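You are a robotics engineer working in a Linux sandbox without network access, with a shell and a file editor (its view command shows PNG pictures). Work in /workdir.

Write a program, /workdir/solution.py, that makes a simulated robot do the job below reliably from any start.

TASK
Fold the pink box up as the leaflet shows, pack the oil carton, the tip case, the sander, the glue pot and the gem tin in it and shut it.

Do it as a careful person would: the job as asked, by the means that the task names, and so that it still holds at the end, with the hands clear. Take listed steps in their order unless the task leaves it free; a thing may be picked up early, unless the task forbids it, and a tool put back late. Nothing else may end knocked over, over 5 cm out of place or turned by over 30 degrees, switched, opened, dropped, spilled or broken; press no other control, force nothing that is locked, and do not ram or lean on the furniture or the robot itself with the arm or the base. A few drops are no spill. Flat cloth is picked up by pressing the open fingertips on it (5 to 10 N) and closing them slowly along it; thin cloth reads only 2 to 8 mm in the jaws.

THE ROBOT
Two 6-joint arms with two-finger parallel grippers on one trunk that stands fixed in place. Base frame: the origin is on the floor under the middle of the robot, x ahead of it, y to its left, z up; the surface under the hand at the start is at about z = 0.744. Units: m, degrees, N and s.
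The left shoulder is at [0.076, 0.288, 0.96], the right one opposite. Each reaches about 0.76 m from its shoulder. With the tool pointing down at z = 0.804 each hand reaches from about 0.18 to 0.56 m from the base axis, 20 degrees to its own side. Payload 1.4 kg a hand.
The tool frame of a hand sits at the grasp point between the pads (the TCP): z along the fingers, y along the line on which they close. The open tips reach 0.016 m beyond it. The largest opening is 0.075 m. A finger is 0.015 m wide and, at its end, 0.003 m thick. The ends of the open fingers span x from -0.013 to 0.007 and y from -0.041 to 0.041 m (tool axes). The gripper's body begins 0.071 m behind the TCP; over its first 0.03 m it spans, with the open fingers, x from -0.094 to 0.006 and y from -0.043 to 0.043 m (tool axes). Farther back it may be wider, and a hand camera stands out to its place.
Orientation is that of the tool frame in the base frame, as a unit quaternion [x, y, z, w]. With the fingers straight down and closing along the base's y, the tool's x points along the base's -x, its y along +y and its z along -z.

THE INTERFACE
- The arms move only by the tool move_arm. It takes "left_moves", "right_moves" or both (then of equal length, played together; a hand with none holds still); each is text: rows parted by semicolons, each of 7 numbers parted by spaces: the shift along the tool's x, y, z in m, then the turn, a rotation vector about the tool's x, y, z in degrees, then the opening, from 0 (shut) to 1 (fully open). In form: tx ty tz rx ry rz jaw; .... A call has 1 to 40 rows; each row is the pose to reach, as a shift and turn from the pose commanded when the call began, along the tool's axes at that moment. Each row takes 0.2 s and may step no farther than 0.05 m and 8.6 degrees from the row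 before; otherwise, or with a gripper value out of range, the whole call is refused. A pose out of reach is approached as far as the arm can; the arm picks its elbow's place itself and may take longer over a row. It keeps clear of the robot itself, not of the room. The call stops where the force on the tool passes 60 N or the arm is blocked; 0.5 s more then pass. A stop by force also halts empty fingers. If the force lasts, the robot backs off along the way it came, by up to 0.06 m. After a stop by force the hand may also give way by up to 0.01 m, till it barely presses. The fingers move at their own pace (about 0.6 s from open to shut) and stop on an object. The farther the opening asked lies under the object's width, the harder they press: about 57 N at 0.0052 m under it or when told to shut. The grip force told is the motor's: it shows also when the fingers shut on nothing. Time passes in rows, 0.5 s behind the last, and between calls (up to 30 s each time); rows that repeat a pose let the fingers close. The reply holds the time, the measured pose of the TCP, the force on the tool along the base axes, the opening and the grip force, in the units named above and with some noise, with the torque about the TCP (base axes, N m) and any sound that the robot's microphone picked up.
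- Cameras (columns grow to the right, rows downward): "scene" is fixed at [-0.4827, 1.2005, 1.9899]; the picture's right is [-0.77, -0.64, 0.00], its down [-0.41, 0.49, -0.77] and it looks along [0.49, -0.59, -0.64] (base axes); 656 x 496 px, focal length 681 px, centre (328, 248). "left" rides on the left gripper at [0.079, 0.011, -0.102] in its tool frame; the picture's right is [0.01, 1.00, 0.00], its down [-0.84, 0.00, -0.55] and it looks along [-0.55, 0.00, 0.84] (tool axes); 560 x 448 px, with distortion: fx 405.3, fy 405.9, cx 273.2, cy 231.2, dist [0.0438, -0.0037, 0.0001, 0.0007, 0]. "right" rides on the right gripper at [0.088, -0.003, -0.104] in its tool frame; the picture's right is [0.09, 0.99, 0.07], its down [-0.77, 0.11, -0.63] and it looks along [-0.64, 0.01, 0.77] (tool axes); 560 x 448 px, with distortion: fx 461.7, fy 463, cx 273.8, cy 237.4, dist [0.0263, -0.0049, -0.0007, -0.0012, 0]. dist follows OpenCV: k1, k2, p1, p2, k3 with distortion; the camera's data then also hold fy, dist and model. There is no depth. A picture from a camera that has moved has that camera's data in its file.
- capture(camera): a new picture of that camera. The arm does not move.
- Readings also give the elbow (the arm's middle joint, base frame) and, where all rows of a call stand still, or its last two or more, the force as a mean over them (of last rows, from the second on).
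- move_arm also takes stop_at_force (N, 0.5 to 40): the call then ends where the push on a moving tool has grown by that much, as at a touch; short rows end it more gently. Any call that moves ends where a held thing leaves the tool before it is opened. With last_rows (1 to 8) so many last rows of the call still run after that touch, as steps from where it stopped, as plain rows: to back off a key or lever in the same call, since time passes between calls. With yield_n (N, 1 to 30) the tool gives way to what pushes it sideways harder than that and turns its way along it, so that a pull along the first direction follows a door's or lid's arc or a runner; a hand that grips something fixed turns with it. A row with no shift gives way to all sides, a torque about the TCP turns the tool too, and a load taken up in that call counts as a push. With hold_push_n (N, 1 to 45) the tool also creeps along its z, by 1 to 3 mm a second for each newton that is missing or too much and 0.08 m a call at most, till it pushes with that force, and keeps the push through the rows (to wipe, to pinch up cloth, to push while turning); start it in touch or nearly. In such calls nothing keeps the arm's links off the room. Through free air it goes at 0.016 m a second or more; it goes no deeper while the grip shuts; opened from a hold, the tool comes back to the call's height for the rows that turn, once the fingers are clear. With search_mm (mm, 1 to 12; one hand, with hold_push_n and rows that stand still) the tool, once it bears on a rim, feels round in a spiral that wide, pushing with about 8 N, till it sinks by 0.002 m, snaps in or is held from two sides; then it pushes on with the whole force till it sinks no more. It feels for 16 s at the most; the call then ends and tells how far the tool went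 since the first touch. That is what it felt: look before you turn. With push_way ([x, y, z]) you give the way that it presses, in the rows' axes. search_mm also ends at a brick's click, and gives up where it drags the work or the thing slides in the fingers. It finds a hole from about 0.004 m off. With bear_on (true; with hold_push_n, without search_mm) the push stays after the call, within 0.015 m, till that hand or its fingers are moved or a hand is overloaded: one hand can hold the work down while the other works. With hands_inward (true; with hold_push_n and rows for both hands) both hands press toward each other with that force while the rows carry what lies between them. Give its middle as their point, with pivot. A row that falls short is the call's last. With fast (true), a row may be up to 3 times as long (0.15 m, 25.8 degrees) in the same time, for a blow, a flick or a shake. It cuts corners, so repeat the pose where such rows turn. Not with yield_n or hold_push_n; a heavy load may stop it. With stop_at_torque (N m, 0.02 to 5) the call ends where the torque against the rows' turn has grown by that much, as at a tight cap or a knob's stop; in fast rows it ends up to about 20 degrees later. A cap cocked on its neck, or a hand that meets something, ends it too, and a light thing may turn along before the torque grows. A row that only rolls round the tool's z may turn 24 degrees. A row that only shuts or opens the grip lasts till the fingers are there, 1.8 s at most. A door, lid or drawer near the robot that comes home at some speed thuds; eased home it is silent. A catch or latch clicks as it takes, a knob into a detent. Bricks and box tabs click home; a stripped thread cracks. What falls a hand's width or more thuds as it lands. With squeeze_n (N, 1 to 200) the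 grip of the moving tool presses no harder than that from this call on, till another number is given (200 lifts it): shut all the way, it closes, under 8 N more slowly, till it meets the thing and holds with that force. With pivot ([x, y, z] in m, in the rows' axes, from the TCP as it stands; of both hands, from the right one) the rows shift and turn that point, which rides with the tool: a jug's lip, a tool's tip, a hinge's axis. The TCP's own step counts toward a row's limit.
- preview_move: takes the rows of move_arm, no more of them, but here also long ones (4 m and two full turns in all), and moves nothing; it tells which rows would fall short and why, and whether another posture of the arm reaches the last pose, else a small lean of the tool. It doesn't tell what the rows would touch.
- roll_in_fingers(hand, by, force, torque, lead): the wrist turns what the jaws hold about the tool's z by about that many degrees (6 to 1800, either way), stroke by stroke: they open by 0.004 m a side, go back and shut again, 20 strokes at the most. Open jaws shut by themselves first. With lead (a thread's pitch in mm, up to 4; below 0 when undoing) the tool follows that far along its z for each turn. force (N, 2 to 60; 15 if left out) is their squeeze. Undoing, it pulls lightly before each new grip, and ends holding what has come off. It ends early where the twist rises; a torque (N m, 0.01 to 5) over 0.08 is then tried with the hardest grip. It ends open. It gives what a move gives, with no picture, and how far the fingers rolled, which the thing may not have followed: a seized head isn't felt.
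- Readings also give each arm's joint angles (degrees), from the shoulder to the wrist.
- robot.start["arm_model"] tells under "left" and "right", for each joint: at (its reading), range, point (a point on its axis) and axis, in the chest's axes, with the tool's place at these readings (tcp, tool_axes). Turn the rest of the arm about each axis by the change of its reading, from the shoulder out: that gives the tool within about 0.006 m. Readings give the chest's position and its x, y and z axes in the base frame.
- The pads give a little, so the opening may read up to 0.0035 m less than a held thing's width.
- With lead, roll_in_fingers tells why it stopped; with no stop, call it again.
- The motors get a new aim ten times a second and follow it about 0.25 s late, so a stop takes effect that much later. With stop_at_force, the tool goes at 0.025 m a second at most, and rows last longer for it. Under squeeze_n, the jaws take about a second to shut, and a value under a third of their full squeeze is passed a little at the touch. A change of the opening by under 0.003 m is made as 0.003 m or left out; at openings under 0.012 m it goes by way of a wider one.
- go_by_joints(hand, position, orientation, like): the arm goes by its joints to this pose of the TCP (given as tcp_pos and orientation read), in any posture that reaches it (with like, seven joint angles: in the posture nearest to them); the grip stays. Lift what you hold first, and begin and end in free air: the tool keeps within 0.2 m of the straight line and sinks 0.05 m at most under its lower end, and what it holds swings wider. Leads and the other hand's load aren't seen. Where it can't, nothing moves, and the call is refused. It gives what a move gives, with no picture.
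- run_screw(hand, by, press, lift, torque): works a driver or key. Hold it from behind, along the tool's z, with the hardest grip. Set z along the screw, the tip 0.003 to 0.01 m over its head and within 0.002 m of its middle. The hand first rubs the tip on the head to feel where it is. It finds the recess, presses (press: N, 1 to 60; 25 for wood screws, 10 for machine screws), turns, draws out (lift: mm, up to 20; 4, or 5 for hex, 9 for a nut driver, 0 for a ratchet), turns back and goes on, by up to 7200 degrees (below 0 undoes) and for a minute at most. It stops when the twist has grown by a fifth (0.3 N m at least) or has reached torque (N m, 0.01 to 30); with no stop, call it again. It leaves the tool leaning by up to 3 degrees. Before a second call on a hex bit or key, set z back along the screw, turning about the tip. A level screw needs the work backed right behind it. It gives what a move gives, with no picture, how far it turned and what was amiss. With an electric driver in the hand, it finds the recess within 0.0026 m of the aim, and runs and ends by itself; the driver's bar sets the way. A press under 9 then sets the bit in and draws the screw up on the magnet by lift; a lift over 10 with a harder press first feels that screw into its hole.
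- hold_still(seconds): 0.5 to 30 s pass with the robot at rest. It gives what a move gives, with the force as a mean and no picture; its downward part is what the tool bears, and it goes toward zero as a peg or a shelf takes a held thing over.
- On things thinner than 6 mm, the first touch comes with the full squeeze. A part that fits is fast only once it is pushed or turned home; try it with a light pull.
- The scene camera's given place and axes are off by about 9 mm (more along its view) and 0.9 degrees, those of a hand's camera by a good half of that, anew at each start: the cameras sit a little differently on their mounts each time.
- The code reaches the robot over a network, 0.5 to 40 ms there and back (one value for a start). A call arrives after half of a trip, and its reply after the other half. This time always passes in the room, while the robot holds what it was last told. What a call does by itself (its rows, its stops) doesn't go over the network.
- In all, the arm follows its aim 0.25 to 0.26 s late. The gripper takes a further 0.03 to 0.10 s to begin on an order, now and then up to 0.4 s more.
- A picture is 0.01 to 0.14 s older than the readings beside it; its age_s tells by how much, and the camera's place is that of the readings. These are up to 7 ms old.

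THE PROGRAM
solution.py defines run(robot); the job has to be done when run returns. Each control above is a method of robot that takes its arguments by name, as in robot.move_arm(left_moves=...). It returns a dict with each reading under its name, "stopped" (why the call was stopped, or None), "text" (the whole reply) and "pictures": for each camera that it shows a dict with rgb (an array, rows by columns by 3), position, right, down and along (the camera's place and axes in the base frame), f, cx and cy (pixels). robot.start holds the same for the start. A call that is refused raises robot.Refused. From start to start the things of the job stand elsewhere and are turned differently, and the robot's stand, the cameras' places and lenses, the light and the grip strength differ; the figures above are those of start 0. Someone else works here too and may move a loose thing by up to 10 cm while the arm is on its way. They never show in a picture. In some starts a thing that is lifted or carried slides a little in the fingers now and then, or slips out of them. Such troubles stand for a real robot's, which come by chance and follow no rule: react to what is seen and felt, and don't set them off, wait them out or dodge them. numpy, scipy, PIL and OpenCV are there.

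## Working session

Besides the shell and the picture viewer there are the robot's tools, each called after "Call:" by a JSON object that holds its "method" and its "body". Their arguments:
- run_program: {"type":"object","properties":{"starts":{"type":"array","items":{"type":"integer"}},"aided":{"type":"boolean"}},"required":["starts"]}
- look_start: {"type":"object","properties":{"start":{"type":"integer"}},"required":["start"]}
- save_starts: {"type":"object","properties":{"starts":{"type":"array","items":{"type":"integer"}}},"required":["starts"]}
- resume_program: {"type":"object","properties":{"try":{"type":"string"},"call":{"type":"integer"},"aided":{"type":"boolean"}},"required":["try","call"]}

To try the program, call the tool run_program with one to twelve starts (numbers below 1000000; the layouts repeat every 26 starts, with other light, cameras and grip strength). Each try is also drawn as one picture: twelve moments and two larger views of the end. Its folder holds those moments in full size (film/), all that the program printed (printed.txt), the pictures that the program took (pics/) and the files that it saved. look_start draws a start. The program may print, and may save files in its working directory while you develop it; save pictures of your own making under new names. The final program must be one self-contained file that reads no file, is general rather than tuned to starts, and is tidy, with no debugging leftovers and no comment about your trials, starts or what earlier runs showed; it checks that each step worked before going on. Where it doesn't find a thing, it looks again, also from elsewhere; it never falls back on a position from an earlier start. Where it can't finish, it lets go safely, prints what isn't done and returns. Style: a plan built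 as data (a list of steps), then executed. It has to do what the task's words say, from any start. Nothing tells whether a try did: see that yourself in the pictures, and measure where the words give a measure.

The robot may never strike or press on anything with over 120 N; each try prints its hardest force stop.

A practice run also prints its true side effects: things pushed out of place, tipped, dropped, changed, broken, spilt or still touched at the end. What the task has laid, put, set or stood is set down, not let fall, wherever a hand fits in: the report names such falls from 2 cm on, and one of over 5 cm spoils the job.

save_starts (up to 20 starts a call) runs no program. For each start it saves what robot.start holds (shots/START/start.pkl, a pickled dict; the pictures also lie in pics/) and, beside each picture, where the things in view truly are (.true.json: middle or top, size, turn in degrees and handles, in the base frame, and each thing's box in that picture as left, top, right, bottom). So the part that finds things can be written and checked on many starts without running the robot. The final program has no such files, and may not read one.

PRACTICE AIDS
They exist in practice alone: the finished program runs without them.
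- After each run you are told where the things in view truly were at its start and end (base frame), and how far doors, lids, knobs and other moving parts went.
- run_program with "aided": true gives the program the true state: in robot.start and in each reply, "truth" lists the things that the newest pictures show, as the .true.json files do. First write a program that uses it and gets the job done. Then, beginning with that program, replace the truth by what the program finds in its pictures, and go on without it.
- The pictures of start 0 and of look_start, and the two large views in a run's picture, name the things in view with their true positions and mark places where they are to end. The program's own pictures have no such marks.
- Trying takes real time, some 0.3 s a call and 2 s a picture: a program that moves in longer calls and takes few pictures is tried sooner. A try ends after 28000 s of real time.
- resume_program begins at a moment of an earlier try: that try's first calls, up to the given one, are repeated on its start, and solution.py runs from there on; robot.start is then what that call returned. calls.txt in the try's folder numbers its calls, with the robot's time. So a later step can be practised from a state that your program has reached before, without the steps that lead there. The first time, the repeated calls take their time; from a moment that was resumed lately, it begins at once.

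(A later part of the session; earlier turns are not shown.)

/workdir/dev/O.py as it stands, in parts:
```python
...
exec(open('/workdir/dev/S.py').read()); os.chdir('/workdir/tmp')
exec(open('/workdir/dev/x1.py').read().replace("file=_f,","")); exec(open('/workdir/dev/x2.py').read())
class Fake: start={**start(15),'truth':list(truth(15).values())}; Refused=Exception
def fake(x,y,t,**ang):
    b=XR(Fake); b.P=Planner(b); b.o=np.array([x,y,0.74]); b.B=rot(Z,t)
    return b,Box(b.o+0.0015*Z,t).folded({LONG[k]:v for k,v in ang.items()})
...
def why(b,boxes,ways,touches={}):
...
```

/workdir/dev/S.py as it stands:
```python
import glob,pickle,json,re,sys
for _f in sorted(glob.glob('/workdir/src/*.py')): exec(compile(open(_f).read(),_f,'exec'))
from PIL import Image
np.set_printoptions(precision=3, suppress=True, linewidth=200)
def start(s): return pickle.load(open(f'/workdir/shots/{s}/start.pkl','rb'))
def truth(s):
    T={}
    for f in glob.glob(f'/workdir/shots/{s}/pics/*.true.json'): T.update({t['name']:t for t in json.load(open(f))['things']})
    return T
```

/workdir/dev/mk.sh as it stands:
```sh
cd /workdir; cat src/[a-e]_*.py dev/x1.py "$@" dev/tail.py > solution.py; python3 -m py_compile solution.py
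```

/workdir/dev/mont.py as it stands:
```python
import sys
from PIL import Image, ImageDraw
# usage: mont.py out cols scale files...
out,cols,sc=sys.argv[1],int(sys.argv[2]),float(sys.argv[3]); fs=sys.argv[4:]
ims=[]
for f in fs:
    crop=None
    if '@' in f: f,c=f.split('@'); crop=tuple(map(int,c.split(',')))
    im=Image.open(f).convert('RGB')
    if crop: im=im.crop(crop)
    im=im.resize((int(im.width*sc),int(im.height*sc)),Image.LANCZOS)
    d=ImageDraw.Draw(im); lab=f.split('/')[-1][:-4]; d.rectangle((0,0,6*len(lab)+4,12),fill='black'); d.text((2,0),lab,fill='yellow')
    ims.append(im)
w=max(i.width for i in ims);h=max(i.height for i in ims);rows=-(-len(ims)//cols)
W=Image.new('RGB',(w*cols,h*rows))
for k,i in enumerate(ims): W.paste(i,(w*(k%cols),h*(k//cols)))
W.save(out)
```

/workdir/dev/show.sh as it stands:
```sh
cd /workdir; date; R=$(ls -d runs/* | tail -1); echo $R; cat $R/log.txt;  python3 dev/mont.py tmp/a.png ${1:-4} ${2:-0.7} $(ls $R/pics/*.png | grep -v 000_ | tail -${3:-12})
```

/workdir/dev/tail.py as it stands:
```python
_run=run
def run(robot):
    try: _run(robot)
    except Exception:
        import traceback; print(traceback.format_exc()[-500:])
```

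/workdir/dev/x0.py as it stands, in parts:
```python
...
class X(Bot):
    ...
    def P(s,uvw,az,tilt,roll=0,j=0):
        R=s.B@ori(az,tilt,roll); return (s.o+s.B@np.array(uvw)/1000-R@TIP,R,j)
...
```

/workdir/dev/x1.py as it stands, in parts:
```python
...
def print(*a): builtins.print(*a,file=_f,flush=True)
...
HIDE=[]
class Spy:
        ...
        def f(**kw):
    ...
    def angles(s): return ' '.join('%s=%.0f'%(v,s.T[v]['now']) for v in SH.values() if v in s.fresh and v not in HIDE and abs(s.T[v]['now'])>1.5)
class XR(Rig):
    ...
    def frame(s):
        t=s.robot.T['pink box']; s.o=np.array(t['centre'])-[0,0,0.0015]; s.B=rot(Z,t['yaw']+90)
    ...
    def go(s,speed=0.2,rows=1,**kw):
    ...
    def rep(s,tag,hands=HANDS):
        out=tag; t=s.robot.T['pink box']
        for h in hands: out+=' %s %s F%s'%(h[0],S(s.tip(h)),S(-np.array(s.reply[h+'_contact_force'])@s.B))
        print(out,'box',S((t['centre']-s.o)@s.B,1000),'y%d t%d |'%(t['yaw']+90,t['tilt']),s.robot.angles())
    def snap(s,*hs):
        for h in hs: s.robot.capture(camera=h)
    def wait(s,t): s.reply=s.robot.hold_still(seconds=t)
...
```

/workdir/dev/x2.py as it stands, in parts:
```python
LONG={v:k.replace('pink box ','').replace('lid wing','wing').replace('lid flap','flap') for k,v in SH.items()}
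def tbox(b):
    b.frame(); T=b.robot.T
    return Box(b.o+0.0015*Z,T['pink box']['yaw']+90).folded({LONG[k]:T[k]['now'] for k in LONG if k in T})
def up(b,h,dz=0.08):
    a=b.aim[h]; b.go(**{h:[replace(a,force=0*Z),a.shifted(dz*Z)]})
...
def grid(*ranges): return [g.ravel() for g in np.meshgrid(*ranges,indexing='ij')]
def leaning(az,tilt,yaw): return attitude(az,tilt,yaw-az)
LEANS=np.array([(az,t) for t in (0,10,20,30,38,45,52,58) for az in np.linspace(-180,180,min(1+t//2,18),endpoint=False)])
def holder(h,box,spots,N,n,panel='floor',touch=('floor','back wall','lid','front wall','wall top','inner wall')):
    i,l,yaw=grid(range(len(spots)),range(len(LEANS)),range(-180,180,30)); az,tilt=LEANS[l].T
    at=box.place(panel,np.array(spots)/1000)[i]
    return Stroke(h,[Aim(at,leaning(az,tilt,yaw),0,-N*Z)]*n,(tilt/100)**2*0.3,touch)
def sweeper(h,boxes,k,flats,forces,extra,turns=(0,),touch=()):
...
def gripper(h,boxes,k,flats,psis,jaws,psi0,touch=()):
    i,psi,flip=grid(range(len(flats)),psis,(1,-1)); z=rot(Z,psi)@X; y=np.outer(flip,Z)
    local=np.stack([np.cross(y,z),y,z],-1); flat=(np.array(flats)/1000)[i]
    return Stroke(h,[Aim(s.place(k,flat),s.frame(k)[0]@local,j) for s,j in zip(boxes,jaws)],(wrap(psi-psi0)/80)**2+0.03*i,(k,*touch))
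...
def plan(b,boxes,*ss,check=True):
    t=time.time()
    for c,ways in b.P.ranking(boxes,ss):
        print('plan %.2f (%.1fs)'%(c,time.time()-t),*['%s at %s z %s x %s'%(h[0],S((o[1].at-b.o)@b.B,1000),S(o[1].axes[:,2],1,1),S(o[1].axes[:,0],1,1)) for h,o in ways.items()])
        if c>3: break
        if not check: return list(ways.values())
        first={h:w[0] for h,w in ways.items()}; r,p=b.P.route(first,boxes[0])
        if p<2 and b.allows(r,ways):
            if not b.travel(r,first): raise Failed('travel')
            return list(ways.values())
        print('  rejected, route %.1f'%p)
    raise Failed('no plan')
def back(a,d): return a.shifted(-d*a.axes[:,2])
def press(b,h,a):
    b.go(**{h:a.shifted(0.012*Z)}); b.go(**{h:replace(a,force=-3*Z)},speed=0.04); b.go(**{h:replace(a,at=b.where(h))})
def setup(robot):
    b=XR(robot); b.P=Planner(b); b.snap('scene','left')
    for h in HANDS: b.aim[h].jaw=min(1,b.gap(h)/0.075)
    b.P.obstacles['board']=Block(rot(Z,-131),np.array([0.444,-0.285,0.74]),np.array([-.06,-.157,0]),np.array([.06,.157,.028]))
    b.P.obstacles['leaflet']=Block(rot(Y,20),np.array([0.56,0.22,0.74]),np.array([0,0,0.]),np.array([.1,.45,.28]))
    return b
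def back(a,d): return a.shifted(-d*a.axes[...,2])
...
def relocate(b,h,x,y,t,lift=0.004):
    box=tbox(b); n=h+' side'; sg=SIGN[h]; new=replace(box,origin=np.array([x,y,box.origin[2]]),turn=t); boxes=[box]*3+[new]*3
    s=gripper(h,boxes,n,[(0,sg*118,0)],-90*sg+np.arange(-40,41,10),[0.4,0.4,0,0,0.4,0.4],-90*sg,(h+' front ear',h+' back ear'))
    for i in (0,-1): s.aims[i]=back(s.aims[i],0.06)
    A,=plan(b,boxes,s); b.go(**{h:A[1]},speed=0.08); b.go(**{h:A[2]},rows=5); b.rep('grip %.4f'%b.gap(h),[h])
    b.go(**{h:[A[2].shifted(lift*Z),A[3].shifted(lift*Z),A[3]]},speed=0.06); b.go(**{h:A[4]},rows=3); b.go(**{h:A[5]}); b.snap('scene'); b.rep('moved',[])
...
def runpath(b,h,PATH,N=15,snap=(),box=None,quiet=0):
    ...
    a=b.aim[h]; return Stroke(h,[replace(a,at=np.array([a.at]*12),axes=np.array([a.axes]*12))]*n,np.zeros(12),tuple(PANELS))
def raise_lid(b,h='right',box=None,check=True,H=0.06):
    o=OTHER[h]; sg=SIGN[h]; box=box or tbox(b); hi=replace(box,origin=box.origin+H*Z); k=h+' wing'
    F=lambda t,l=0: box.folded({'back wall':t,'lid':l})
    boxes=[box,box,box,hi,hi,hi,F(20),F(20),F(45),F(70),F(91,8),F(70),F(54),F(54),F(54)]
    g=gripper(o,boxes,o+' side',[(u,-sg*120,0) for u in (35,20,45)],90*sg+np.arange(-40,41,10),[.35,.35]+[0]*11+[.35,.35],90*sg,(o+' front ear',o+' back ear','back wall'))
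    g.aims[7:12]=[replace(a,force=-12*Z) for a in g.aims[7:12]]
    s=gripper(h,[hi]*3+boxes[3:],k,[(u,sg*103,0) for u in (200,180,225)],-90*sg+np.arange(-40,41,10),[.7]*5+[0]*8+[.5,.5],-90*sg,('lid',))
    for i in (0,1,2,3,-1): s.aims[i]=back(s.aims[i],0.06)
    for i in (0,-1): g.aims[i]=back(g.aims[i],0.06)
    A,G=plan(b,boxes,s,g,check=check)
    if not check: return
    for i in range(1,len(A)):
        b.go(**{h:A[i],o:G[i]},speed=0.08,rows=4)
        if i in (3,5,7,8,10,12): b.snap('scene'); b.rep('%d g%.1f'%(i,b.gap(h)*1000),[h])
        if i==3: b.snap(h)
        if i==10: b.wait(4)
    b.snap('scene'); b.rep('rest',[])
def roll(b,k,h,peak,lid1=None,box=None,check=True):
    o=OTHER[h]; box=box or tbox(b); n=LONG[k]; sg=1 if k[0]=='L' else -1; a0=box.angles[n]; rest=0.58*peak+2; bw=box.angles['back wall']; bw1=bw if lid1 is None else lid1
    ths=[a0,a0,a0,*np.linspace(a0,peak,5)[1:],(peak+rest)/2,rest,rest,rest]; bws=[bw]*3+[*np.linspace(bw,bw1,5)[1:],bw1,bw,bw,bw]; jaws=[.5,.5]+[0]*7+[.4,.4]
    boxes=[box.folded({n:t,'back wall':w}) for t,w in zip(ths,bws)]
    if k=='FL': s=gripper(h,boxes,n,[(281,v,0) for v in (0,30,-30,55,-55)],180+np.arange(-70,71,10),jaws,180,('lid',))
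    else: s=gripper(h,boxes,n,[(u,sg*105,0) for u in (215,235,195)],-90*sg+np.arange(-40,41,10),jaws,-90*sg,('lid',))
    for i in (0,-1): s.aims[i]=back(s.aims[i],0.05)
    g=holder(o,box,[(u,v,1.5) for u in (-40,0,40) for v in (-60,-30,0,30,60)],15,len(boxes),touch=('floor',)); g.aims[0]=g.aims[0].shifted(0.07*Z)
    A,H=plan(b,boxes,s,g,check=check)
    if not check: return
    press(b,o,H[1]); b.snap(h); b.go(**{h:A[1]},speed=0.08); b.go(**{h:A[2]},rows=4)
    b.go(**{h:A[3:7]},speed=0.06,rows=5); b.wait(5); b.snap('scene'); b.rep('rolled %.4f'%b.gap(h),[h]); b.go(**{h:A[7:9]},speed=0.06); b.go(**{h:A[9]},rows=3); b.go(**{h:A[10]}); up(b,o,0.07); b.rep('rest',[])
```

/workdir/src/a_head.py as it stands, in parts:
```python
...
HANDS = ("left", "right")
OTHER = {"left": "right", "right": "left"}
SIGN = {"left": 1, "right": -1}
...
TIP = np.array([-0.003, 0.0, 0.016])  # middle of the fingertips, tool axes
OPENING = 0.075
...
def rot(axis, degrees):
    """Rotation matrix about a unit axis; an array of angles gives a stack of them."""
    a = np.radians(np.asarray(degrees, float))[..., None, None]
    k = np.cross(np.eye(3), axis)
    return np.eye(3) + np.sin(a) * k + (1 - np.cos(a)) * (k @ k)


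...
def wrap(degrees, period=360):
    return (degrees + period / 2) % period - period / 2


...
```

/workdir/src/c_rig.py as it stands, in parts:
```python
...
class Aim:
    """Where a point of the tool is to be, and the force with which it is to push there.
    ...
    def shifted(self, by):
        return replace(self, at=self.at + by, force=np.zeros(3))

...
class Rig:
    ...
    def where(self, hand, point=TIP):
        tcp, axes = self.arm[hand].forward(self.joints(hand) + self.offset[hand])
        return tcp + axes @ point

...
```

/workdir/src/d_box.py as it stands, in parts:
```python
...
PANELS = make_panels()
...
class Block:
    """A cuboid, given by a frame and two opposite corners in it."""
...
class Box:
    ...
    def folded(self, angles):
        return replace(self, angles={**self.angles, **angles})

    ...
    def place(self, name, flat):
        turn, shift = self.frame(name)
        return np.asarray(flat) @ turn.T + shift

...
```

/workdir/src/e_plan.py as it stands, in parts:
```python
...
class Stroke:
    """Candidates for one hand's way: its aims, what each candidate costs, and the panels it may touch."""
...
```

```bash
cd /workdir && python3 - <<'E'
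s=open('dev/x2.py').read()
s=s.replace("boxes=[box,box,box,hi,hi,hi,F(20),F(20),F(45),F(70),F(91,8),F(70),F(54),F(54),F(54)]","boxes=[box,box,box,hi,hi,hi,F(35),F(35),F(60),F(88,5),F(91,35),F(91,68),F(80,50),F(56,40),F(56,40),F(56,40)]")
s=s.replace("[.35,.35]+[0]*11+[.35,.35]","[.35,.35]+[0]*12+[.35,.35]").replace("[.7]*5+[0]*8+[.5,.5]","[.7]*5+[0]*9+[.5,.5]").replace("g.aims[7:12]=[replace(a,force=-12*Z) for a in g.aims[7:12]]","g.aims[7:13]=[replace(a,force=-12*Z) for a in g.aims[7:13]]")
s=s.replace("if i in (3,5,7,8,10,12)","if i in (3,5,7,8,9,10,11,13)").replace("if i==10: b.wait(4)","if i==11: b.wait(4)").replace("for u in (35,20,45)],90*sg+np.arange(-40,41,10)","for u in (20,0,-20,-45)],90*sg+np.arange(-60,61,10)")
s=s.replace("        if c>3: break\n","        if c>1 and not check: why(b,boxes,ways,{s.hand:s.touches for s in ss})\n        if c>3: break\n")
open('dev/x2.py','w').write(s)
E
cat > tmp/o2.py <<'E'
exec(open('/workdir/dev/O.py').read())
def T(tag,f,*a,**k):
    builtins.print(tag,end=' ')
    try: f(*a,**k,check=False)
    except Failed: pass
for x,y,t in [(.33,.13,0),(.33,.18,10)]:
    b,box=fake(x,y,t,LS=90,RS=90,LFE=90,RFE=90,LBE=85,RBE=85,FW=90,WT=90,IW=90)
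    b.P.obstacles['leaflet']=Block(rot(Y,20),np.array([0.52,0.22,0.74]),np.array([0,0,0.]),np.array([.1,.45,.28]))
    for H in (.06,.1): T('raise',raise_lid,b,box=box,H=H)
    bx=box.folded({'back wall':54,'lid':40})
    T('LW',roll,b,'LW','left',100,box=bx); T('FL',roll,b,'FL','left',110,lid1=0,box=bx)
E
python3 tmp/o2.py
```

```text
raise plan 90.86 (0.8s) r at 190,-162,61 z -0.2,1.0,0.0 x -1.0,-0.2,0.0 l at 0,96,25 z 0.5,-0.0,-0.9 x -0.9,-0.0,-0.5
    right room -22 J4 @11 clear 0 ball37 @6 body 48 @11
    left room 21 J3 @0 clear -14 ball26 @11 body -7 @0
    gap 157 @10
raise plan 90.86 (0.8s) r at 190,-162,101 z -0.2,1.0,0.0 x -1.0,-0.2,0.0 l at 0,96,25 z 0.5,-0.0,-0.9 x -0.9,-0.0,-0.5
    right room -22 J4 @11 clear 0 ball37 @6 body 48 @11
    left room 21 J3 @0 clear -14 ball26 @11 body -7 @0
    gap 157 @10
LW plan 0.41 (1.1s) l at 97,105,150 z 0.0,-0.8,-0.6 x 0.1,0.6,-0.8 r at 0,-30,3 z 0.0,0.5,-0.9 x -0.0,-0.9,-0.5
FL plan 1.30 (1.1s) l at 94,55,196 z 0.1,0.0,-1.0 x -0.0,1.0,0.0 r at 40,0,3 z 0.1,0.8,-0.6 x 0.6,-0.6,-0.6
    left room 6 J4 @0 clear 17 ball40 @10 body 17 @10
    right room 58 J6 @0 clear 5 ball37 @1 body 66 @0
    gap 18 @9
raise plan 43.71 (0.8s) r at 180,-163,61 z -0.2,1.0,0.0 x -1.0,-0.2,0.0 l at 20,96,25 z 0.3,0.1,-0.9 x -0.9,-0.2,-0.3
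    right room -17 J0 @4 clear -17 ball37 @15 body 73 @9
    left room 30 J3 @1 clear -22 ball32 @10 body -6 @0
    gap 155 @10
raise plan 36.76 (0.8s) r at 180,-163,101 z -0.2,1.0,0.0 x -1.0,-0.2,0.0 l at 20,96,25 z 0.3,0.1,-0.9 x -0.9,-0.2,-0.3
    right room -8 J4 @11 clear -17 ball37 @15 body 73 @9
    left room 30 J3 @1 clear -22 ball32 @10 body -6 @0
    gap 155 @10
LW plan 1.34 (1.1s) l at 97,105,150 z 0.2,-0.7,-0.6 x -0.1,0.6,-0.8 r at -0,-30,3 z 0.0,0.5,-0.9 x -0.0,-0.9,-0.5
    left room 4 J6 @0 clear 10 ball40 @7 body 10 @7
    right room 48 J0 @0 clear 18 ball26 @1 body 51 @0
    gap 45 @6
FL plan 2.70 (1.1s) l at 94,30,196 z 0.1,0.0,-1.0 x -0.2,1.0,0.0 r at -40,30,3 z -0.1,0.7,-0.7 x -1.0,-0.1,0.1
    left room 7 J4 @0 clear 7 ball1 @7 body 19 @10
    right room 56 J6 @0 clear 7 ball38 @8 body 47 @0
    gap -1 @9
```

```bash
cd /workdir && python3 - <<'E'
s=open('dev/x2.py').read()
i=s.index("def raise_lid"); j=s.index("def roll(")
s=s[:i]+'''def raise_lid(b,h='right',box=None,check=True,H=0.05,peak=62):
    o=OTHER[h]; sg=SIGN[h]; box=box or tbox(b); hi=replace(box,origin=box.origin+H*Z); k=h+' wing'
    F=lambda t,l=0: box.folded({'back wall':t,'lid':l})
    boxes=[box,box,box,hi,hi,hi,F(18),F(18),F(35,10),F(60,10),F(88,12),F(91,35),F(91,peak),F(75,45),F(50,35),F(50,35)]
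    g=gripper(o,boxes,'front wall',[(-103,-sg*v,3) for v in (50,30,65,0)],np.arange(-60,61,10),[.45,.45]+[0]*12+[.45,.45],0,('wall top','inner wall','left front ear','right front ear'))
    g.aims[7:13]=[replace(a,force=-12*Z) for a in g.aims[7:13]]
    s=sweeper(h,[hi]*3+boxes[3:],k,[(u,sg*100,0) for u in (230,200)],[0]*6+[1,2,4,2,2,4,3,0,0,0],[.02]*5+[0]*11,(0,))
    for i in (0,1,2,3,-1): s.aims[i]=back(s.aims[i],0.07)
    for i in (0,-1): g.aims[i]=back(g.aims[i],0.06)
    A,G=plan(b,boxes,s,g,check=check)
    if not check: return
    for i in range(1,len(A)):
        b.go(**{h:A[i],o:G[i]},speed=0.08,rows=4)
        if i in (3,5,7,8,9,10,11,12): b.snap('scene'); b.rep('%d'%i,[h])
        if i==3: b.snap(h)
        if i==12: b.wait(4)
    b.snap('scene'); b.rep('rest',[])
'''+s[j:]
s=s.replace("(0,10,20,30,38,45,52,58)","(0,10,20,30,38,45,52,58,65,72)")
open('dev/x2.py','w').write(s)
E
sed -i "s/for H in (.06,.1): T('raise',raise_lid,b,box=box,H=H)/T('raise',raise_lid,b,box=box); continue/; s/\[(.33,.13,0),(.33,.18,10)\]/[(.33,.13,0),(.33,.18,10),(.38,.15,0),(.45,.1,0)]/" tmp/o2.py; python3 tmp/o2.py
```

```text
raise plan 4.42 (1.7s) r at 220,-158,38 z 0.1,0.8,-0.5 x -1.0,0.1,-0.1 l at -73,65,28 z 0.0,-0.8,-0.6 x -0.0,-0.6,0.8
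    right room 28 J0 @4 clear 4 ball26 @4 body 43 @12
    left room 29 J3 @3 clear -1 ball18 @1 body 58 @3
    gap 182 @12
raise plan 4.45 (1.6s) r at 180,-156,38 z 0.1,0.8,-0.5 x -1.0,0.1,-0.1 l at -74,65,28 z 0.1,-0.8,-0.6 x 0.1,-0.6,0.8
    right room 17 J0 @6 clear 3 ball9 @14 body 70 @14
    left room 25 J3 @3 clear -1 ball18 @1 body 36 @3
    gap 185 @12
raise plan 4.54 (1.6s) r at 190,-158,38 z 0.1,0.8,-0.5 x -1.0,0.1,-0.1 l at -74,65,28 z 0.0,-0.8,-0.6 x -0.0,-0.6,0.8
    right room 7 J0 @6 clear 4 ball26 @4 body 70 @14
    left room 41 J4 @0 clear -1 ball18 @2 body 72 @1
    gap 186 @12
raise plan 5.38 (1.7s) r at 168,-155,37 z 0.5,0.8,-0.4 x -0.9,0.4,-0.2 l at -73,65,28 z 0.0,-0.8,-0.6 x -0.0,-0.6,0.8
    right room 22 J0 @6 clear 1 ball26 @4 body 71 @10
    left room 37 J6 @1 clear -1 ball18 @1 body 74 @0
    gap 185 @12
```

```bash
cd /workdir && sed -i 's/        if c>3: break/        if c>LIM: break/; s/^def tbox/LIM=6\ndef tbox/; s/for v in (50,30,65,0)\]/for v in (52,30,0)]/' dev/x2.py && cat > dev/e22.py <<'E'
HIDE+=['LS','RS','LFE','RFE','FW','WT','IW']
def run(robot):
    b=setup(robot); relocate(b,'left',0.335,0.13,0); raise_lid(b)
E
bash dev/mk.sh dev/x2.py dev/e22.py
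```

```text
(no output)
```

Call:
{"method": "resume_program", "body": {"try": "052_start15", "call": 245, "aided": true}}

```text
start 15: the program ran to its end; ended at 415 s after 38 calls; force stops 0; side effects: none; picture: runs/054_start15/film.png
truly, at the start (base frame, m): pink box middle [0.407, 0.054, 0.741], turned -92.0 degrees; oil carton middle [0.534, -0.373, 0.757], turned 80.0 degrees; pink box inside top [0.409, 0.054, 0.742], turned -92.0 degrees; tip case middle [0.472, -0.321, 0.756], turned 96.0 degrees; sander middle [0.426, -0.288, 0.757], turned 80.0 degrees; glue pot middle [0.368, -0.253, 0.757], turned 171.0 degrees; gem tin middle [0.367, -0.18, 0.758], turned -13.0 degrees; pink box wall top middle [0.279, 0.059, 0.741], turned to -0.0 degrees (shut 90.0, open 0.0); pink box inner wall middle [0.252, 0.06, 0.741], turned to 0.0 degrees (shut 90.0, open 0.0); pink box front wall middle [0.307, 0.058, 0.741], turned to -0.0 degrees (shut 90.0, open 0.0); pink box right front ear middle [0.301, -0.063, 0.741], turned to -0.0 degrees (shut 90.0, open 0.0); kit goods board middle [0.444, -0.285, 0.744], turned -131.0 degrees; pink box right side middle [0.403, -0.066, 0.741], turned to 0.0 degrees (shut 90.0, open 0.0); pink box left front ear middle [0.309, 0.178, 0.741], turned to -0.0 degrees (shut 90.0, open 0.0); pink box left side middle [0.412, 0.175, 0.741], turned to 0.0 degrees (shut 90.0, open 0.0); pink box back wall middle [0.508, 0.051, 0.741], turned to -0.0 degrees (shut 90.0, open 0.0)
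truly, at the end (base frame, m): pink box middle [0.344, 0.135, 0.741], turned -88.0 degrees; tip case middle [0.472, -0.321, 0.756], turned 96.0 degrees; sander middle [0.426, -0.288, 0.757], turned 80.0 degrees; glue pot middle [0.368, -0.253, 0.757], turned 171.0 degrees; gem tin middle [0.367, -0.18, 0.758], turned -13.0 degrees; pink box wall top middle [0.271, 0.132, 0.789], turned to 81.5 degrees (shut 90.0, open 0.0); pink box left side middle [0.34, 0.231, 0.765], turned to 89.9 degrees (shut 90.0, open 0.0); pink box inner wall middle [0.275, 0.132, 0.766], turned to 97.5 degrees (shut 90.0, open 0.0); pink box front wall middle [0.267, 0.132, 0.765], turned to 89.5 degrees (shut 90.0, open 0.0); pink box right lid wing middle [0.533, 0.032, 0.785], turned to 1.2 degrees (shut 90.0, open 0.0); pink box left back ear middle [0.423, 0.209, 0.765], turned to 72.2 degrees (shut 90.0, open 0.0); pink box right back ear middle [0.431, 0.066, 0.765], turned to 66.2 degrees (shut 90.0, open 0.0); pink box right side middle [0.348, 0.038, 0.765], turned to 89.0 degrees (shut 90.0, open 0.0); pink box back wall middle [0.445, 0.139, 0.741], turned to -0.0 degrees (shut 90.0, open 0.0); pink box lid middle [0.526, 0.142, 0.783], turned to 36.5 degrees (shut 90.0, open 0.0); pink box lid flap middle [0.599, 0.145, 0.837], turned to 0.0 degrees (shut 90.0, open 0.0)
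truly, parts that move: pink box wall top turns from 90 (shut) to 0 (open) degrees: -0 at the start, -0 to 86.5 on the way, 81.5 at the end; pink box inner wall turns from 90 (shut) to 0 (open) degrees: 0 at the start, 0 to 105.9 on the way, 97.5 at the end; pink box front wall turns from 90 (shut) to 0 (open) degrees: -0 at the start, -0 to 90.6 on the way, 89.5 at the end; pink box right front ear turns from 90 (shut) to 0 (open) degrees: -0 at the start, -0 to 92.9 on the way, 89.6 at the end; pink box right side turns from 90 (shut) to 0 (open) degrees: 0 at the start, 0 to 89.1 on the way, 89 at the end; pink box left front ear turns from 90 (shut) to 0 (open) degrees: -0 at the start, -0 to 90 on the way, 89.6 at the end; pink box left side turns from 90 (shut) to 0 (open) degrees: 0 at the start, 0 to 91.6 on the way, 89.9 at the end; pink box back wall turns from 90 (shut) to 0 (open) degrees: -0 at the start, -3.7 to 8.4 on the way, -0 at the end
```

```bash
cd /workdir && bash dev/show.sh 4 0.55 8 | cut -c1-170
```

```text
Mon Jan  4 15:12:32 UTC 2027
runs/054_start15
plan 0.00 (0.0s) l at 0,96,23 z -0.0,0.0,-1.0 x -1.0,-0.1,-0.0
grip 0.0022 l 0,98,23 F4,-1,-0 box 2,3,2 y4 t1 | LBE=72 RBE=66
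moved box -135,71,2 y0 t1 | LBE=72 RBE=66
plan 4.94 (1.2s) r at 220,-159,38 z 0.1,0.8,-0.5 x -1.0,0.1,-0.1 l at -74,52,28 z 0.0,-0.5,-0.9 x -0.0,-0.9,0.5
3 r 220,-155,43 F-1,0,-1 box -1,1,42 y1 t3 | LBE=72 RBE=66
5 r 237,-110,20 F6,4,-1 box 2,9,36 y3 t4 | LBE=72 RBE=66
7 r 242,-109,28 F-6,1,2 box 8,6,0 y3 t0 | LBE=72 RBE=66 BW=5 LID=7 RW=3
8 r 210,-111,86 F-10,2,4 box 9,7,0 y4 t0 | LBE=72 RBE=66 BW=8 LID=38 RW=8
9 r 156,-114,117 F-3,6,3 box 8,6,1 y3 t1 | LBE=72 RBE=66 BW=8 LID=73 RW=8
10 r 62,-99,154 F-8,-4,2 box 7,5,0 y3 t0 | LBE=72 RBE=66 LID=37
11 r -3,-103,129 F-5,-1,2 box 7,5,0 y3 t0 | LBE=72 RBE=66 LID=37
12 r -29,-106,92 F-2,-0,-4 box 7,5,0 y3 t0 | LBE=72 RBE=66 LID=37
rest box 7,3,0 y2 t0 | LBE=72 RBE=66 LID=36
```

```bash
cd /workdir
python3 - <<'E'
s=open('dev/x2.py').read()
j=s.index("def roll(")
s=s[:j]+'''def grips(k):
    sg=1 if k[0]=='L' else -1
    if k=='FL': return [(281,v,0) for v in (0,30,-30,55,-55)],180,70
    if k[1]=='W': return [(u,sg*105,0) for u in (215,235,195)],-90*sg,40
    return [((1 if k[1]=='B' else -1)*114,sg*124,0)],-90*sg,40
def floorhold(o,box,n,N=15):
    g=holder(o,box,[(u,v,1.5) for u in (-40,0,40) for v in (-60,-30,0,30,60)],N,n,touch=('floor',)+tuple(k for k in ('back wall','front wall') if box.angles[k]<15)); g.aims[0]=g.aims[0].shifted(0.07*Z); return g
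def roll(b,k,h,peak,lid1=None,box=None,check=True):
    o=OTHER[h]; box=box or tbox(b); n=LONG[k]; a0=box.angles[n]; rest=0.58*peak+2; bw=box.angles['back wall']; bw1=bw if lid1 is None else lid1
    ths=[a0,a0,a0,*np.linspace(a0,peak,5)[1:],(peak+rest)/2,rest,rest,rest]; bws=[bw]*3+[*np.linspace(bw,bw1,5)[1:],bw1,bw,bw,bw]; jaws=[.45,.45]+[0]*7+[.4,.4]
    boxes=[box.folded({n:t,'back wall':w}) for t,w in zip(ths,bws)]; flats,p0,dp=grips(k)
    s=gripper(h,boxes,n,flats,p0+np.arange(-dp,dp+1,10),jaws,p0,('lid',))
    for i in (0,-1): s.aims[i]=back(s.aims[i],0.055)
    A,H=plan(b,boxes,s,floorhold(o,box,len(boxes)),check=check)
    if not check: return
    press(b,o,H[1]); b.snap(h); b.go(**{h:A[1]},speed=0.08); b.go(**{h:A[2]},rows=4)
    b.go(**{h:A[3:7]},speed=0.06,rows=4); b.wait(4); b.rep('rolled %.4f'%b.gap(h),[h]); b.go(**{h:A[7:9]},speed=0.06); b.go(**{h:A[9]},rows=3); b.go(**{h:A[10]}); up(b,o,0.07); b.rep('rest',[])
def crimper(h,box,k,rows,r):
    n=LONG[k]; P=PANELS[n]; flats,p0,dp=grips(k); i,psi,flip=grid(range(len(flats)),p0+np.arange(-dp,dp+1,10),(1,-1)); z=rot(Z,psi)@X; y=np.outer(flip,Z)
    local=np.stack([np.cross(y,z),y,z],-1); flat=(np.array(flats)/1000)[i]; t=np.cross(P.way,Z); flat=flat-np.outer((flat-P.crease)@P.way,P.way)
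    zz=np.arange(16,-44,-2.); edge=np.r_[np.c_[6+0*zz,0*zz,zz],np.c_[-8-0.82*(16-zz),0*zz,zz]]/1000-TIP; pts=edge@np.swapaxes(local,1,2); al=(pts+flat[:,None])@t; ol=P.outline@t
    lead=np.where((al>ol.min())&(al<ol.max()),pts@P.way,1).min(1); T=box.frame(P.parent)[0]; aims=[]
    for th,gap,f,off in rows:
        c,s=np.cos(np.radians(th)),np.sin(np.radians(th)); e=off+0.0015
        yy=r*s-e*c-gap/2 if gap else 0.003
        aims.append(Aim(box.place(P.parent,flat+np.outer(r*c+e*s-lead,P.way)+yy*Z),T@local,gap/OPENING,-f*T@P.way))
    return Stroke(h,aims,(wrap(psi-p0)/80)**2+0.03*i,(n,P.parent))
def crimp(b,k,h,hold=0,box=None,check=True):
    o=OTHER[h]; box=box or tbox(b); n=LONG[k]; a0=box.angles[n]; r,f=(0.032,1.5) if 'ear' in n else (0.024,7); g=r+0.014
    rows=[(a0,g,0,.012),(a0,g,0,.012),(a0,g,0,0),((a0+95)/2,g,f*.7,0),(95,g,f,0),(125,g,f*1.2,0),(150,0,f*.5,0),(140,g,0,0),(110,g,0,0),(80,g,0,.005),(80,g,0,.005)]
    s=crimper(h,box,k,rows,r); boxes=[box.folded({n:x[0]}) for x in rows]
    for i in (0,-1): s.aims[i]=back(s.aims[i],0.055 if 'ear' in n else 0.02)
    A,H=plan(b,boxes,s,floorhold(o,box,len(boxes),15 if 'ear' in n else 22),check=check)
    if not check: return
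    press(b,o,H[1]); b.snap(h); b.go(**{h:A[1]},speed=0.08)
    for a in A[3:6]: b.go(**{h:a},speed=0.05); b.rep('push',[h])
    b.snap(h); b.go(**{h:A[6]},rows=4+5*hold); b.rep('pinch %.4f'%b.gap(h),[h]); b.go(**{h:A[7]},rows=2); b.go(**{h:A[8:]},speed=0.08); up(b,o,0.07); b.rep('rest',[])
'''
open('dev/x2.py','w').write(s)
E
cat > tmp/o2.py <<'E'
exec(open('/workdir/dev/O.py').read())
def T(tag,f,*a,**k):
    builtins.print(tag,end=' ')
    try: f(*a,**k,check=False)
    except Failed: pass
for x,y,t in [(.40,.055,0)]:
    b,box=fake(x,y,t,LS=86,RS=86)
    for k in ('LFE','LBE','RFE','RBE'):
        h=HANDS[k[0]=='R']; T(k,roll,b,k,h,65,box=box); T(k,crimp,b,k,h,box=box.folded({LONG[k]:38})); box=box.folded({LONG[k]:92})
E
python3 tmp/o2.py
cat > dev/e23.py <<'E'
def run(robot):
    b=setup(robot)
    for k,t in (('LFE',0),('LBE',1),('RFE',0),('RBE',3)):
        h=HANDS[k[0]=='R']; roll(b,k,h,65); crimp(b,k,h,t); HIDE.append(k)
    HIDE.clear(); b.snap('scene','left'); b.rep('end',[])
E
bash dev/mk.sh dev/x2.py dev/e23.py
```

```text
LFE plan 0.00 (1.3s) l at -114,98,29 z 0.0,-0.1,-1.0 x -1.0,-0.0,-0.0 r at 0,-60,3 z 0.0,0.0,-1.0 x -0.9,-0.5,0.0
LFE plan 0.02 (1.2s) l at -133,112,28 z -0.2,-0.1,-1.0 x -1.0,0.0,0.2 r at 40,-60,3 z 0.1,0.2,-1.0 x -0.5,-0.9,-0.2
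LBE plan 0.01 (1.2s) l at 114,98,29 z 0.0,-0.1,-1.0 x -1.0,-0.0,-0.0 r at -40,-30,3 z 0.0,0.0,-1.0 x 0.9,-0.5,0.0
LBE plan 0.00 (1.2s) l at 116,112,28 z 0.0,-0.1,-1.0 x -1.0,-0.0,-0.0 r at 0,-60,3 z 0.0,0.0,-1.0 x 0.9,-0.5,0.0
RFE plan 0.00 (1.2s) r at -114,-98,29 z 0.0,0.1,-1.0 x -1.0,0.0,-0.0 l at -40,60,3 z 0.0,0.0,-1.0 x -0.9,0.5,0.0
RFE plan 0.02 (1.2s) r at -133,-112,28 z -0.2,0.1,-1.0 x -1.0,-0.0,0.2 l at -40,30,3 z -0.1,-0.2,-1.0 x -1.0,0.0,0.1
RBE plan 0.02 (1.2s) r at 114,-98,29 z 0.2,0.1,-1.0 x -1.0,0.0,-0.2 l at -40,30,3 z 0.1,-0.2,-1.0 x -1.0,-0.0,-0.1
RBE plan 0.02 (1.1s) r at 119,-112,28 z 0.2,0.1,-1.0 x -1.0,0.0,-0.2 l at -40,60,3 z 0.0,0.0,-1.0 x -0.9,0.5,0.0
```

Call:
{"method": "resume_program", "body": {"try": "033_start15", "call": 43, "aided": true}}

```text
start 15: the program ran to its end; ended at 259 s after 120 calls; force stops 0; side effects: none; picture: runs/055_start15/film.png
truly, at the start (base frame, m): pink box middle [0.407, 0.054, 0.741], turned -92.0 degrees; oil carton middle [0.534, -0.373, 0.757], turned 80.0 degrees; pink box inside top [0.409, 0.054, 0.742], turned -92.0 degrees; tip case middle [0.472, -0.321, 0.756], turned 96.0 degrees; sander middle [0.426, -0.288, 0.757], turned 80.0 degrees; glue pot middle [0.368, -0.253, 0.757], turned 171.0 degrees; gem tin middle [0.367, -0.18, 0.758], turned -13.0 degrees; pink box wall top middle [0.279, 0.059, 0.741], turned to -0.0 degrees (shut 90.0, open 0.0); pink box inner wall middle [0.252, 0.06, 0.741], turned to 0.0 degrees (shut 90.0, open 0.0); pink box front wall middle [0.307, 0.058, 0.741], turned to -0.0 degrees (shut 90.0, open 0.0); pink box right front ear middle [0.301, -0.063, 0.741], turned to -0.0 degrees (shut 90.0, open 0.0); kit goods board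 middle [0.444, -0.285, 0.744], turned -131.0 degrees; pink box right side middle [0.403, -0.066, 0.741], turned to 0.0 degrees (shut 90.0, open 0.0); pink box left front ear middle [0.309, 0.178, 0.741], turned to -0.0 degrees (shut 90.0, open 0.0); pink box left side middle [0.412, 0.175, 0.741], turned to 0.0 degrees (shut 90.0, open 0.0); pink box back wall middle [0.508, 0.051, 0.741], turned to -0.0 degrees (shut 90.0, open 0.0)
truly, at the end (base frame, m): pink box middle [0.409, 0.056, 0.741], turned -92.0 degrees; oil carton middle [0.534, -0.373, 0.757], turned 80.0 degrees; pink box inside top [0.41, 0.056, 0.742], turned -92.0 degrees; tip case middle [0.472, -0.321, 0.756], turned 96.0 degrees; sander middle [0.426, -0.288, 0.757], turned 80.0 degrees; gem tin middle [0.367, -0.18, 0.758], turned -13.0 degrees; pink box right back ear middle [0.477, -0.02, 0.768], turned to 94.0 degrees (shut 90.0, open 0.0); pink box left front ear middle [0.338, 0.133, 0.771], turned to 88.4 degrees (shut 90.0, open 0.0); pink box left side middle [0.413, 0.159, 0.764], turned to 75.3 degrees (shut 90.0, open 0.0); pink box right side middle [0.405, -0.044, 0.765], turned to 82.2 degrees (shut 90.0, open 0.0); pink box right front ear middle [0.332, -0.012, 0.768], turned to 88.3 degrees (shut 90.0, open 0.0); pink box left back ear middle [0.485, 0.13, 0.771], turned to 89.7 degrees (shut 90.0, open 0.0); pink box front wall middle [0.308, 0.06, 0.741], turned to 0.1 degrees (shut 90.0, open 0.0); pink box back wall middle [0.509, 0.052, 0.741], turned to -0.0 degrees (shut 90.0, open 0.0); pink box wall top middle [0.281, 0.061, 0.741], turned to -0.0 degrees (shut 90.0, open 0.0); pink box right lid wing middle [0.603, -0.062, 0.741], turned to 0.0 degrees (shut 90.0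, open 0.0)
truly, parts that move: pink box wall top turns from 90 (shut) to 0 (open) degrees: -0 at the start, -0 to -0 on the way, -0 at the end; pink box inner wall turns from 90 (shut) to 0 (open) degrees: 0 at the start, 0 to 0 on the way, -0 at the end; pink box front wall turns from 90 (shut) to 0 (open) degrees: -0 at the start, -0 to 0.1 on the way, 0.1 at the end; pink box right front ear turns from 90 (shut) to 0 (open) degrees: -0 at the start, -13.2 to 172 on the way, 88.3 at the end; pink box right side turns from 90 (shut) to 0 (open) degrees: 0 at the start, 0 to 92 on the way, 82.2 at the end; pink box left front ear turns from 90 (shut) to 0 (open) degrees: -0 at the start, -8.3 to 172 on the way, 88.4 at the end; pink box left side turns from 90 (shut) to 0 (open) degrees: 0 at the start, 0 to 86.6 on the way, 75.3 at the end; pink box back wall turns from 90 (shut) to 0 (open) degrees: -0 at the start, -0.1 to -0 on the way, -0 at the end
```

```bash
cd /workdir && bash dev/show.sh 4 0.55 12 | grep -v '^plan' | cut -c1-170
```

```text
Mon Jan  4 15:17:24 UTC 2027
runs/055_start15
rolled 0.0022 l -92,58,35 F-1,1,-0 box -1,-0,1 y-2 t0 | LS=84 RS=86 LFE=65 RFE=-12 LBE=-8 RBE=-12
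rest box -1,-0,1 y-2 t0 | LS=84 RS=86 LFE=35 RFE=-12 LBE=-8 RBE=-12
push l -106,97,31 F8,-3,-2 box 0,0,1 y-2 t0 | LS=86 RS=86 LFE=59 RFE=-12 LBE=-8 RBE=-12
push l -91,93,33 F4,-0,-1 box 0,0,1 y-2 t0 | LS=86 RS=86 LFE=83 RFE=-12 LBE=-8 RBE=-12
push l -71,96,33 F3,-2,-1 box 0,0,1 y-2 t0 | LS=87 RS=86 LFE=123 RFE=-12 LBE=-8 RBE=-12
pinch 0.0046 l -67,98,33 F7,-2,-5 box 0,0,1 y-2 t0 | LS=83 RS=86 LFE=172 RFE=-12 LBE=-8 RBE=-12
rest box 0,0,1 y-2 t0 | LS=82 RS=86 LFE=88 RFE=-12 LBE=-8 RBE=-12
rolled 0.0022 l 92,62,38 F0,-0,1 box -0,1,1 y-2 t0 | LS=80 RS=86 RFE=-12 LBE=64 RBE=-12
rest box -0,1,1 y-2 t0 | LS=80 RS=86 RFE=-12 LBE=35 RBE=-12
push l 107,101,30 F-3,-0,1 box 0,0,1 y-2 t0 | LS=84 RS=86 RFE=-12 LBE=61 RBE=-12
push l 92,97,33 F-8,2,3 box 0,0,1 y-2 t0 | LS=85 RS=86 RFE=-12 LBE=99 RBE=-12
push l 77,100,33 F-10,2,3 box 0,0,1 y-2 t0 | LS=85 RS=86 RFE=-12 LBE=139 RBE=-12
pinch 0.0046 l 70,98,34 F-4,2,-1 box 0,0,1 y-2 t0 | LS=78 RS=86 RFE=-12 LBE=172 RBE=-12
rest box 0,0,1 y-2 t0 | LS=75 RS=86 RFE=-12 LBE=90 RBE=-12
rolled 0.0022 r -93,-64,33 F-1,-0,-1 box -1,-0,1 y-2 t0 | LS=75 RS=86 RFE=63 RBE=-12
rest box -1,-0,1 y-2 t0 | LS=75 RS=86 RFE=34 RBE=-12
push r -114,-97,31 F7,6,-2 box 0,0,1 y-2 t0 | LS=75 RS=90 RFE=67 RBE=-12
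push r -96,-90,32 F-3,-3,1 box 0,0,1 y-2 t0 | LS=75 RS=92 RFE=91 RBE=-12
push r -79,-95,33 F9,5,-1 box 0,0,1 y-2 t0 | LS=75 RS=92 RFE=125 RBE=-12
pinch 0.0046 r -74,-96,35 F4,1,-2 box 0,0,1 y-2 t0 | LS=75 RS=89 RFE=172 RBE=-12
rest box 0,0,1 y-2 t0 | LS=75 RS=86 RFE=88 RBE=-12
rolled 0.0022 r 87,-60,31 F-4,-4,0 box 0,-1,1 y-2 t0 | LS=75 RS=89 RBE=66
rest box 0,-1,1 y-2 t0 | LS=75 RS=86 RBE=36
push r 96,-99,29 F7,7,1 box 0,0,1 y-2 t0 | LS=75 RS=88 RBE=67
push r 81,-94,30 F-8,-3,0 box 0,0,1 y-2 t0 | LS=75 RS=88 RBE=99
push r 65,-97,31 F-8,-4,1 box 0,0,1 y-2 t0 | LS=75 RS=88 RBE=134
pinch 0.0046 r 61,-95,32 F8,4,-1 box 0,0,1 y-2 t0 | LS=75 RS=88 RBE=172
rest box 0,0,1 y-2 t0 | LS=75 RS=82 RBE=94
end box 0,0,1 y-2 t0 | LS=75 RS=82 LFE=88 RFE=88 LBE=90 RBE=94
```

```bash
cd /workdir
tail -3 runs/055_start15/calls.txt
cat > dev/e24.py <<'E'
HIDE+=['LBE','RBE']
def G(t,f,d,tilt=12): return (-102.5*np.cos(np.radians(t))+2,102.5*np.sin(np.radians(t))-d,tilt,45,f,0,-1)
PATH=[(-118,70,10,45,0,0,-1),(-116,15,10,45,0,0,-1),(-116,0,10,45,0,-3,-1),(-108,0,10,45,1,-.7,-1),(-102,0,10,45,3,-.7,-1),(-102,0,10,45,10,-3,-1),G(10,10,0,10),G(20,10,0,10),G(30,8,0,10),(-125,45,12,45,0,0,-1),
(-120,3,18,45,0,0,-1),G(10,6,14,18),G(20,7,14,18),G(30,7,14,18),G(45,4,14,18),G(60,3,14,18),G(75,2,18,18),G(40,0,25,18),(-110,90,18,45,0,0,-1)]
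def run(robot):
    b=setup(robot); relocate(b,'left',0.465,0.06,0); runpath(b,'right',PATH,quiet=4)
E
bash dev/mk.sh dev/x2.py dev/e24.py
```

```text
161 258.9 s move_arm
162 258.9 s capture
163 258.9 s capture
```

Call:
{"method": "resume_program", "body": {"try": "055_start15", "call": 161, "aided": true}}

```text
start 15: the program ran to its end; ended at 304 s after 36 calls; force stops 0; side effects: none; picture: runs/056_start15/film.png
truly, at the start (base frame, m): pink box middle [0.407, 0.054, 0.741], turned -92.0 degrees; oil carton middle [0.534, -0.373, 0.757], turned 80.0 degrees; pink box inside top [0.409, 0.054, 0.742], turned -92.0 degrees; tip case middle [0.472, -0.321, 0.756], turned 96.0 degrees; sander middle [0.426, -0.288, 0.757], turned 80.0 degrees; glue pot middle [0.368, -0.253, 0.757], turned 171.0 degrees; gem tin middle [0.367, -0.18, 0.758], turned -13.0 degrees; pink box wall top middle [0.279, 0.059, 0.741], turned to -0.0 degrees (shut 90.0, open 0.0); pink box inner wall middle [0.252, 0.06, 0.741], turned to 0.0 degrees (shut 90.0, open 0.0); pink box front wall middle [0.307, 0.058, 0.741], turned to -0.0 degrees (shut 90.0, open 0.0); pink box right front ear middle [0.301, -0.063, 0.741], turned to -0.0 degrees (shut 90.0, open 0.0); kit goods board middle [0.444, -0.285, 0.744], turned -131.0 degrees; pink box right side middle [0.403, -0.066, 0.741], turned to 0.0 degrees (shut 90.0, open 0.0); pink box left front ear middle [0.309, 0.178, 0.741], turned to -0.0 degrees (shut 90.0, open 0.0); pink box left side middle [0.412, 0.175, 0.741], turned to 0.0 degrees (shut 90.0, open 0.0); pink box back wall middle [0.508, 0.051, 0.741], turned to -0.0 degrees (shut 90.0, open 0.0)
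truly, at the end (base frame, m): pink box middle [0.476, 0.064, 0.741], turned -86.0 degrees; pink box inside top [0.478, 0.064, 0.742], turned -86.0 degrees; pink box left side middle [0.469, 0.162, 0.765], turned to 85.4 degrees (shut 90.0, open 0.0); pink box left back ear middle [0.544, 0.14, 0.767], turned to 89.7 degrees (shut 90.0, open 0.0); pink box inner wall middle [0.322, 0.052, 0.741], turned to 0.0 degrees (shut 90.0, open 0.0); pink box left front ear middle [0.397, 0.127, 0.767], turned to 88.3 degrees (shut 90.0, open 0.0); pink box wall top middle [0.349, 0.054, 0.741], turned to -0.0 degrees (shut 90.0, open 0.0); pink box front wall middle [0.376, 0.056, 0.741], turned to 0.0 degrees (shut 90.0, open 0.0); pink box right front ear middle [0.408, -0.012, 0.768], turned to 88.1 degrees (shut 90.0, open 0.0); pink box back wall middle [0.577, 0.071, 0.741], turned to -0.0 degrees (shut 90.0, open 0.0); pink box right side middle [0.484, -0.036, 0.765], turned to 82.2 degrees (shut 90.0, open 0.0); pink box left lid wing middle [0.667, 0.188, 0.741], turned to 0.1 degrees (shut 90.0, open 0.0); pink box right back ear middle [0.553, -0.004, 0.768], turned to 93.8 degrees (shut 90.0, open 0.0); pink box lid middle [0.672, 0.078, 0.741], turned to 0.0 degrees (shut 90.0, open 0.0); leaflet middle [0.646, 0.432, 0.872], turned -87.0 degrees; pink box right lid wing middle [0.683, -0.032, 0.741], turned to 0.0 degrees (shut 90.0, open 0.0)
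truly, parts that move: pink box wall top turns from 90 (shut) to 0 (open) degrees: -0 at the start, -0 to -0 on the way, -0 at the end; pink box inner wall turns from 90 (shut) to 0 (open) degrees: 0 at the start, 0 to 0 on the way, 0 at the end; pink box front wall turns from 90 (shut) to 0 (open) degrees: -0 at the start, -0 to 0.1 on the way, 0 at the end; pink box right front ear turns from 90 (shut) to 0 (open) degrees: -0 at the start, -13.2 to 172 on the way, 88.1 at the end; pink box right side turns from 90 (shut) to 0 (open) degrees: 0 at the start, 0 to 92 on the way, 82.2 at the end; pink box left front ear turns from 90 (shut) to 0 (open) degrees: -0 at the start, -8.3 to 172 on the way, 88.3 at the end; pink box left side turns from 90 (shut) to 0 (open) degrees: 0 at the start, 0 to 89.4 on the way, 85.4 at the end; pink box back wall turns from 90 (shut) to 0 (open) degrees: -0 at the start, -0.1 to 0.1 on the way, -0 at the end
```

```bash
cd /workdir && bash dev/show.sh 4 0.55 12 | cut -c1-170; tail -3 $(ls -d runs/* | tail -1)/calls.txt
```

```text
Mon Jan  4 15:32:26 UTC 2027
runs/056_start15
plan 0.00 (0.0s) l at 0,102,22 z -0.0,-0.3,-1.0 x -1.0,0.0,-0.0
grip 0.0022 l -2,101,23 F2,-0,0 box 4,1,1 y-1 t0 | LS=74 RS=82 LFE=88 RFE=88
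moved box 59,7,1 y1 t0 | LS=74 RS=82 LFE=88 RFE=88
plan 0.09 (0.5s) r at -170,-20,20 z 0.2,0.3,-1.0 x 0.1,-1.0,-0.3 l at 10,103,24 z 0.0,-0.3,-1.0 x -1.0,-0.0,-0.0
-178,0 g46.2 r -142,-26,9 F9,6,-4 box 12,6,1 y6 t0 | LS=89 RS=82 LFE=88 RFE=88
-175,18 g45.6 r -92,-9,56 F-0,1,0 box 12,6,1 y6 t0 | LS=89 RS=82 LFE=88 RFE=88
-171,35 g45.6 r -85,-6,73 F2,2,2 box 12,6,1 y6 t0 | LS=89 RS=82 LFE=88 RFE=88
-163,51 g45.6 r -88,-11,85 F1,0,2 box 12,6,1 y6 t0 | LS=89 RS=82 LFE=88 RFE=88
-202,45 g45.6 r -176,-17,56 F-3,-4,1 box 12,6,1 y6 t0 | LS=89 RS=82 LFE=88 RFE=88
-196,3 g45.6 r -175,-19,13 F2,1,-2 box 12,6,1 y5 t0 | LS=89 RS=82 LFE=88 RFE=88
-175,4 g45.6 r -120,-14,31 F4,5,-3 box 12,6,1 y5 t0 | LS=89 RS=82 LFE=88 RFE=88
-171,21 g45.6 r -109,-11,55 F4,5,0 box 12,6,1 y5 t0 | LS=89 RS=82 LFE=88 RFE=88
-163,37 g45.6 r -101,-12,71 F-0,1,7 box 12,6,1 y5 t0 | LS=89 RS=82 LFE=88 RFE=88
-147,58 g45.6 r -101,-15,84 F0,-0,2 box 12,6,1 y5 t0 | LS=89 RS=82 LFE=88 RFE=88
-126,75 g45.6 r -86,-16,95 F-1,-4,-1 box 12,6,1 y5 t0 | LS=89 RS=82 LFE=88 RFE=88
-101,81 g45.6 r -67,-18,98 F7,8,-0 box 11,6,1 y5 t0 | LS=89 RS=82 LFE=88 RFE=88
-153,41 g45.6 r -131,-19,54 F-1,-2,-0 box 11,6,1 y5 t0 | LS=89 RS=82 LFE=88 RFE=88
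-186,90 g45.6 r -166,-20,100 F-0,0,2 box 11,6,1 y5 t0 | LS=89 RS=82 LFE=88 RFE=88
end box 8,3,1 y4 t0 | LS=85 RS=82 LFE=88 RFE=88
195 304.2 s move_arm
196 304.2 s capture
197 304.3 s capture
```

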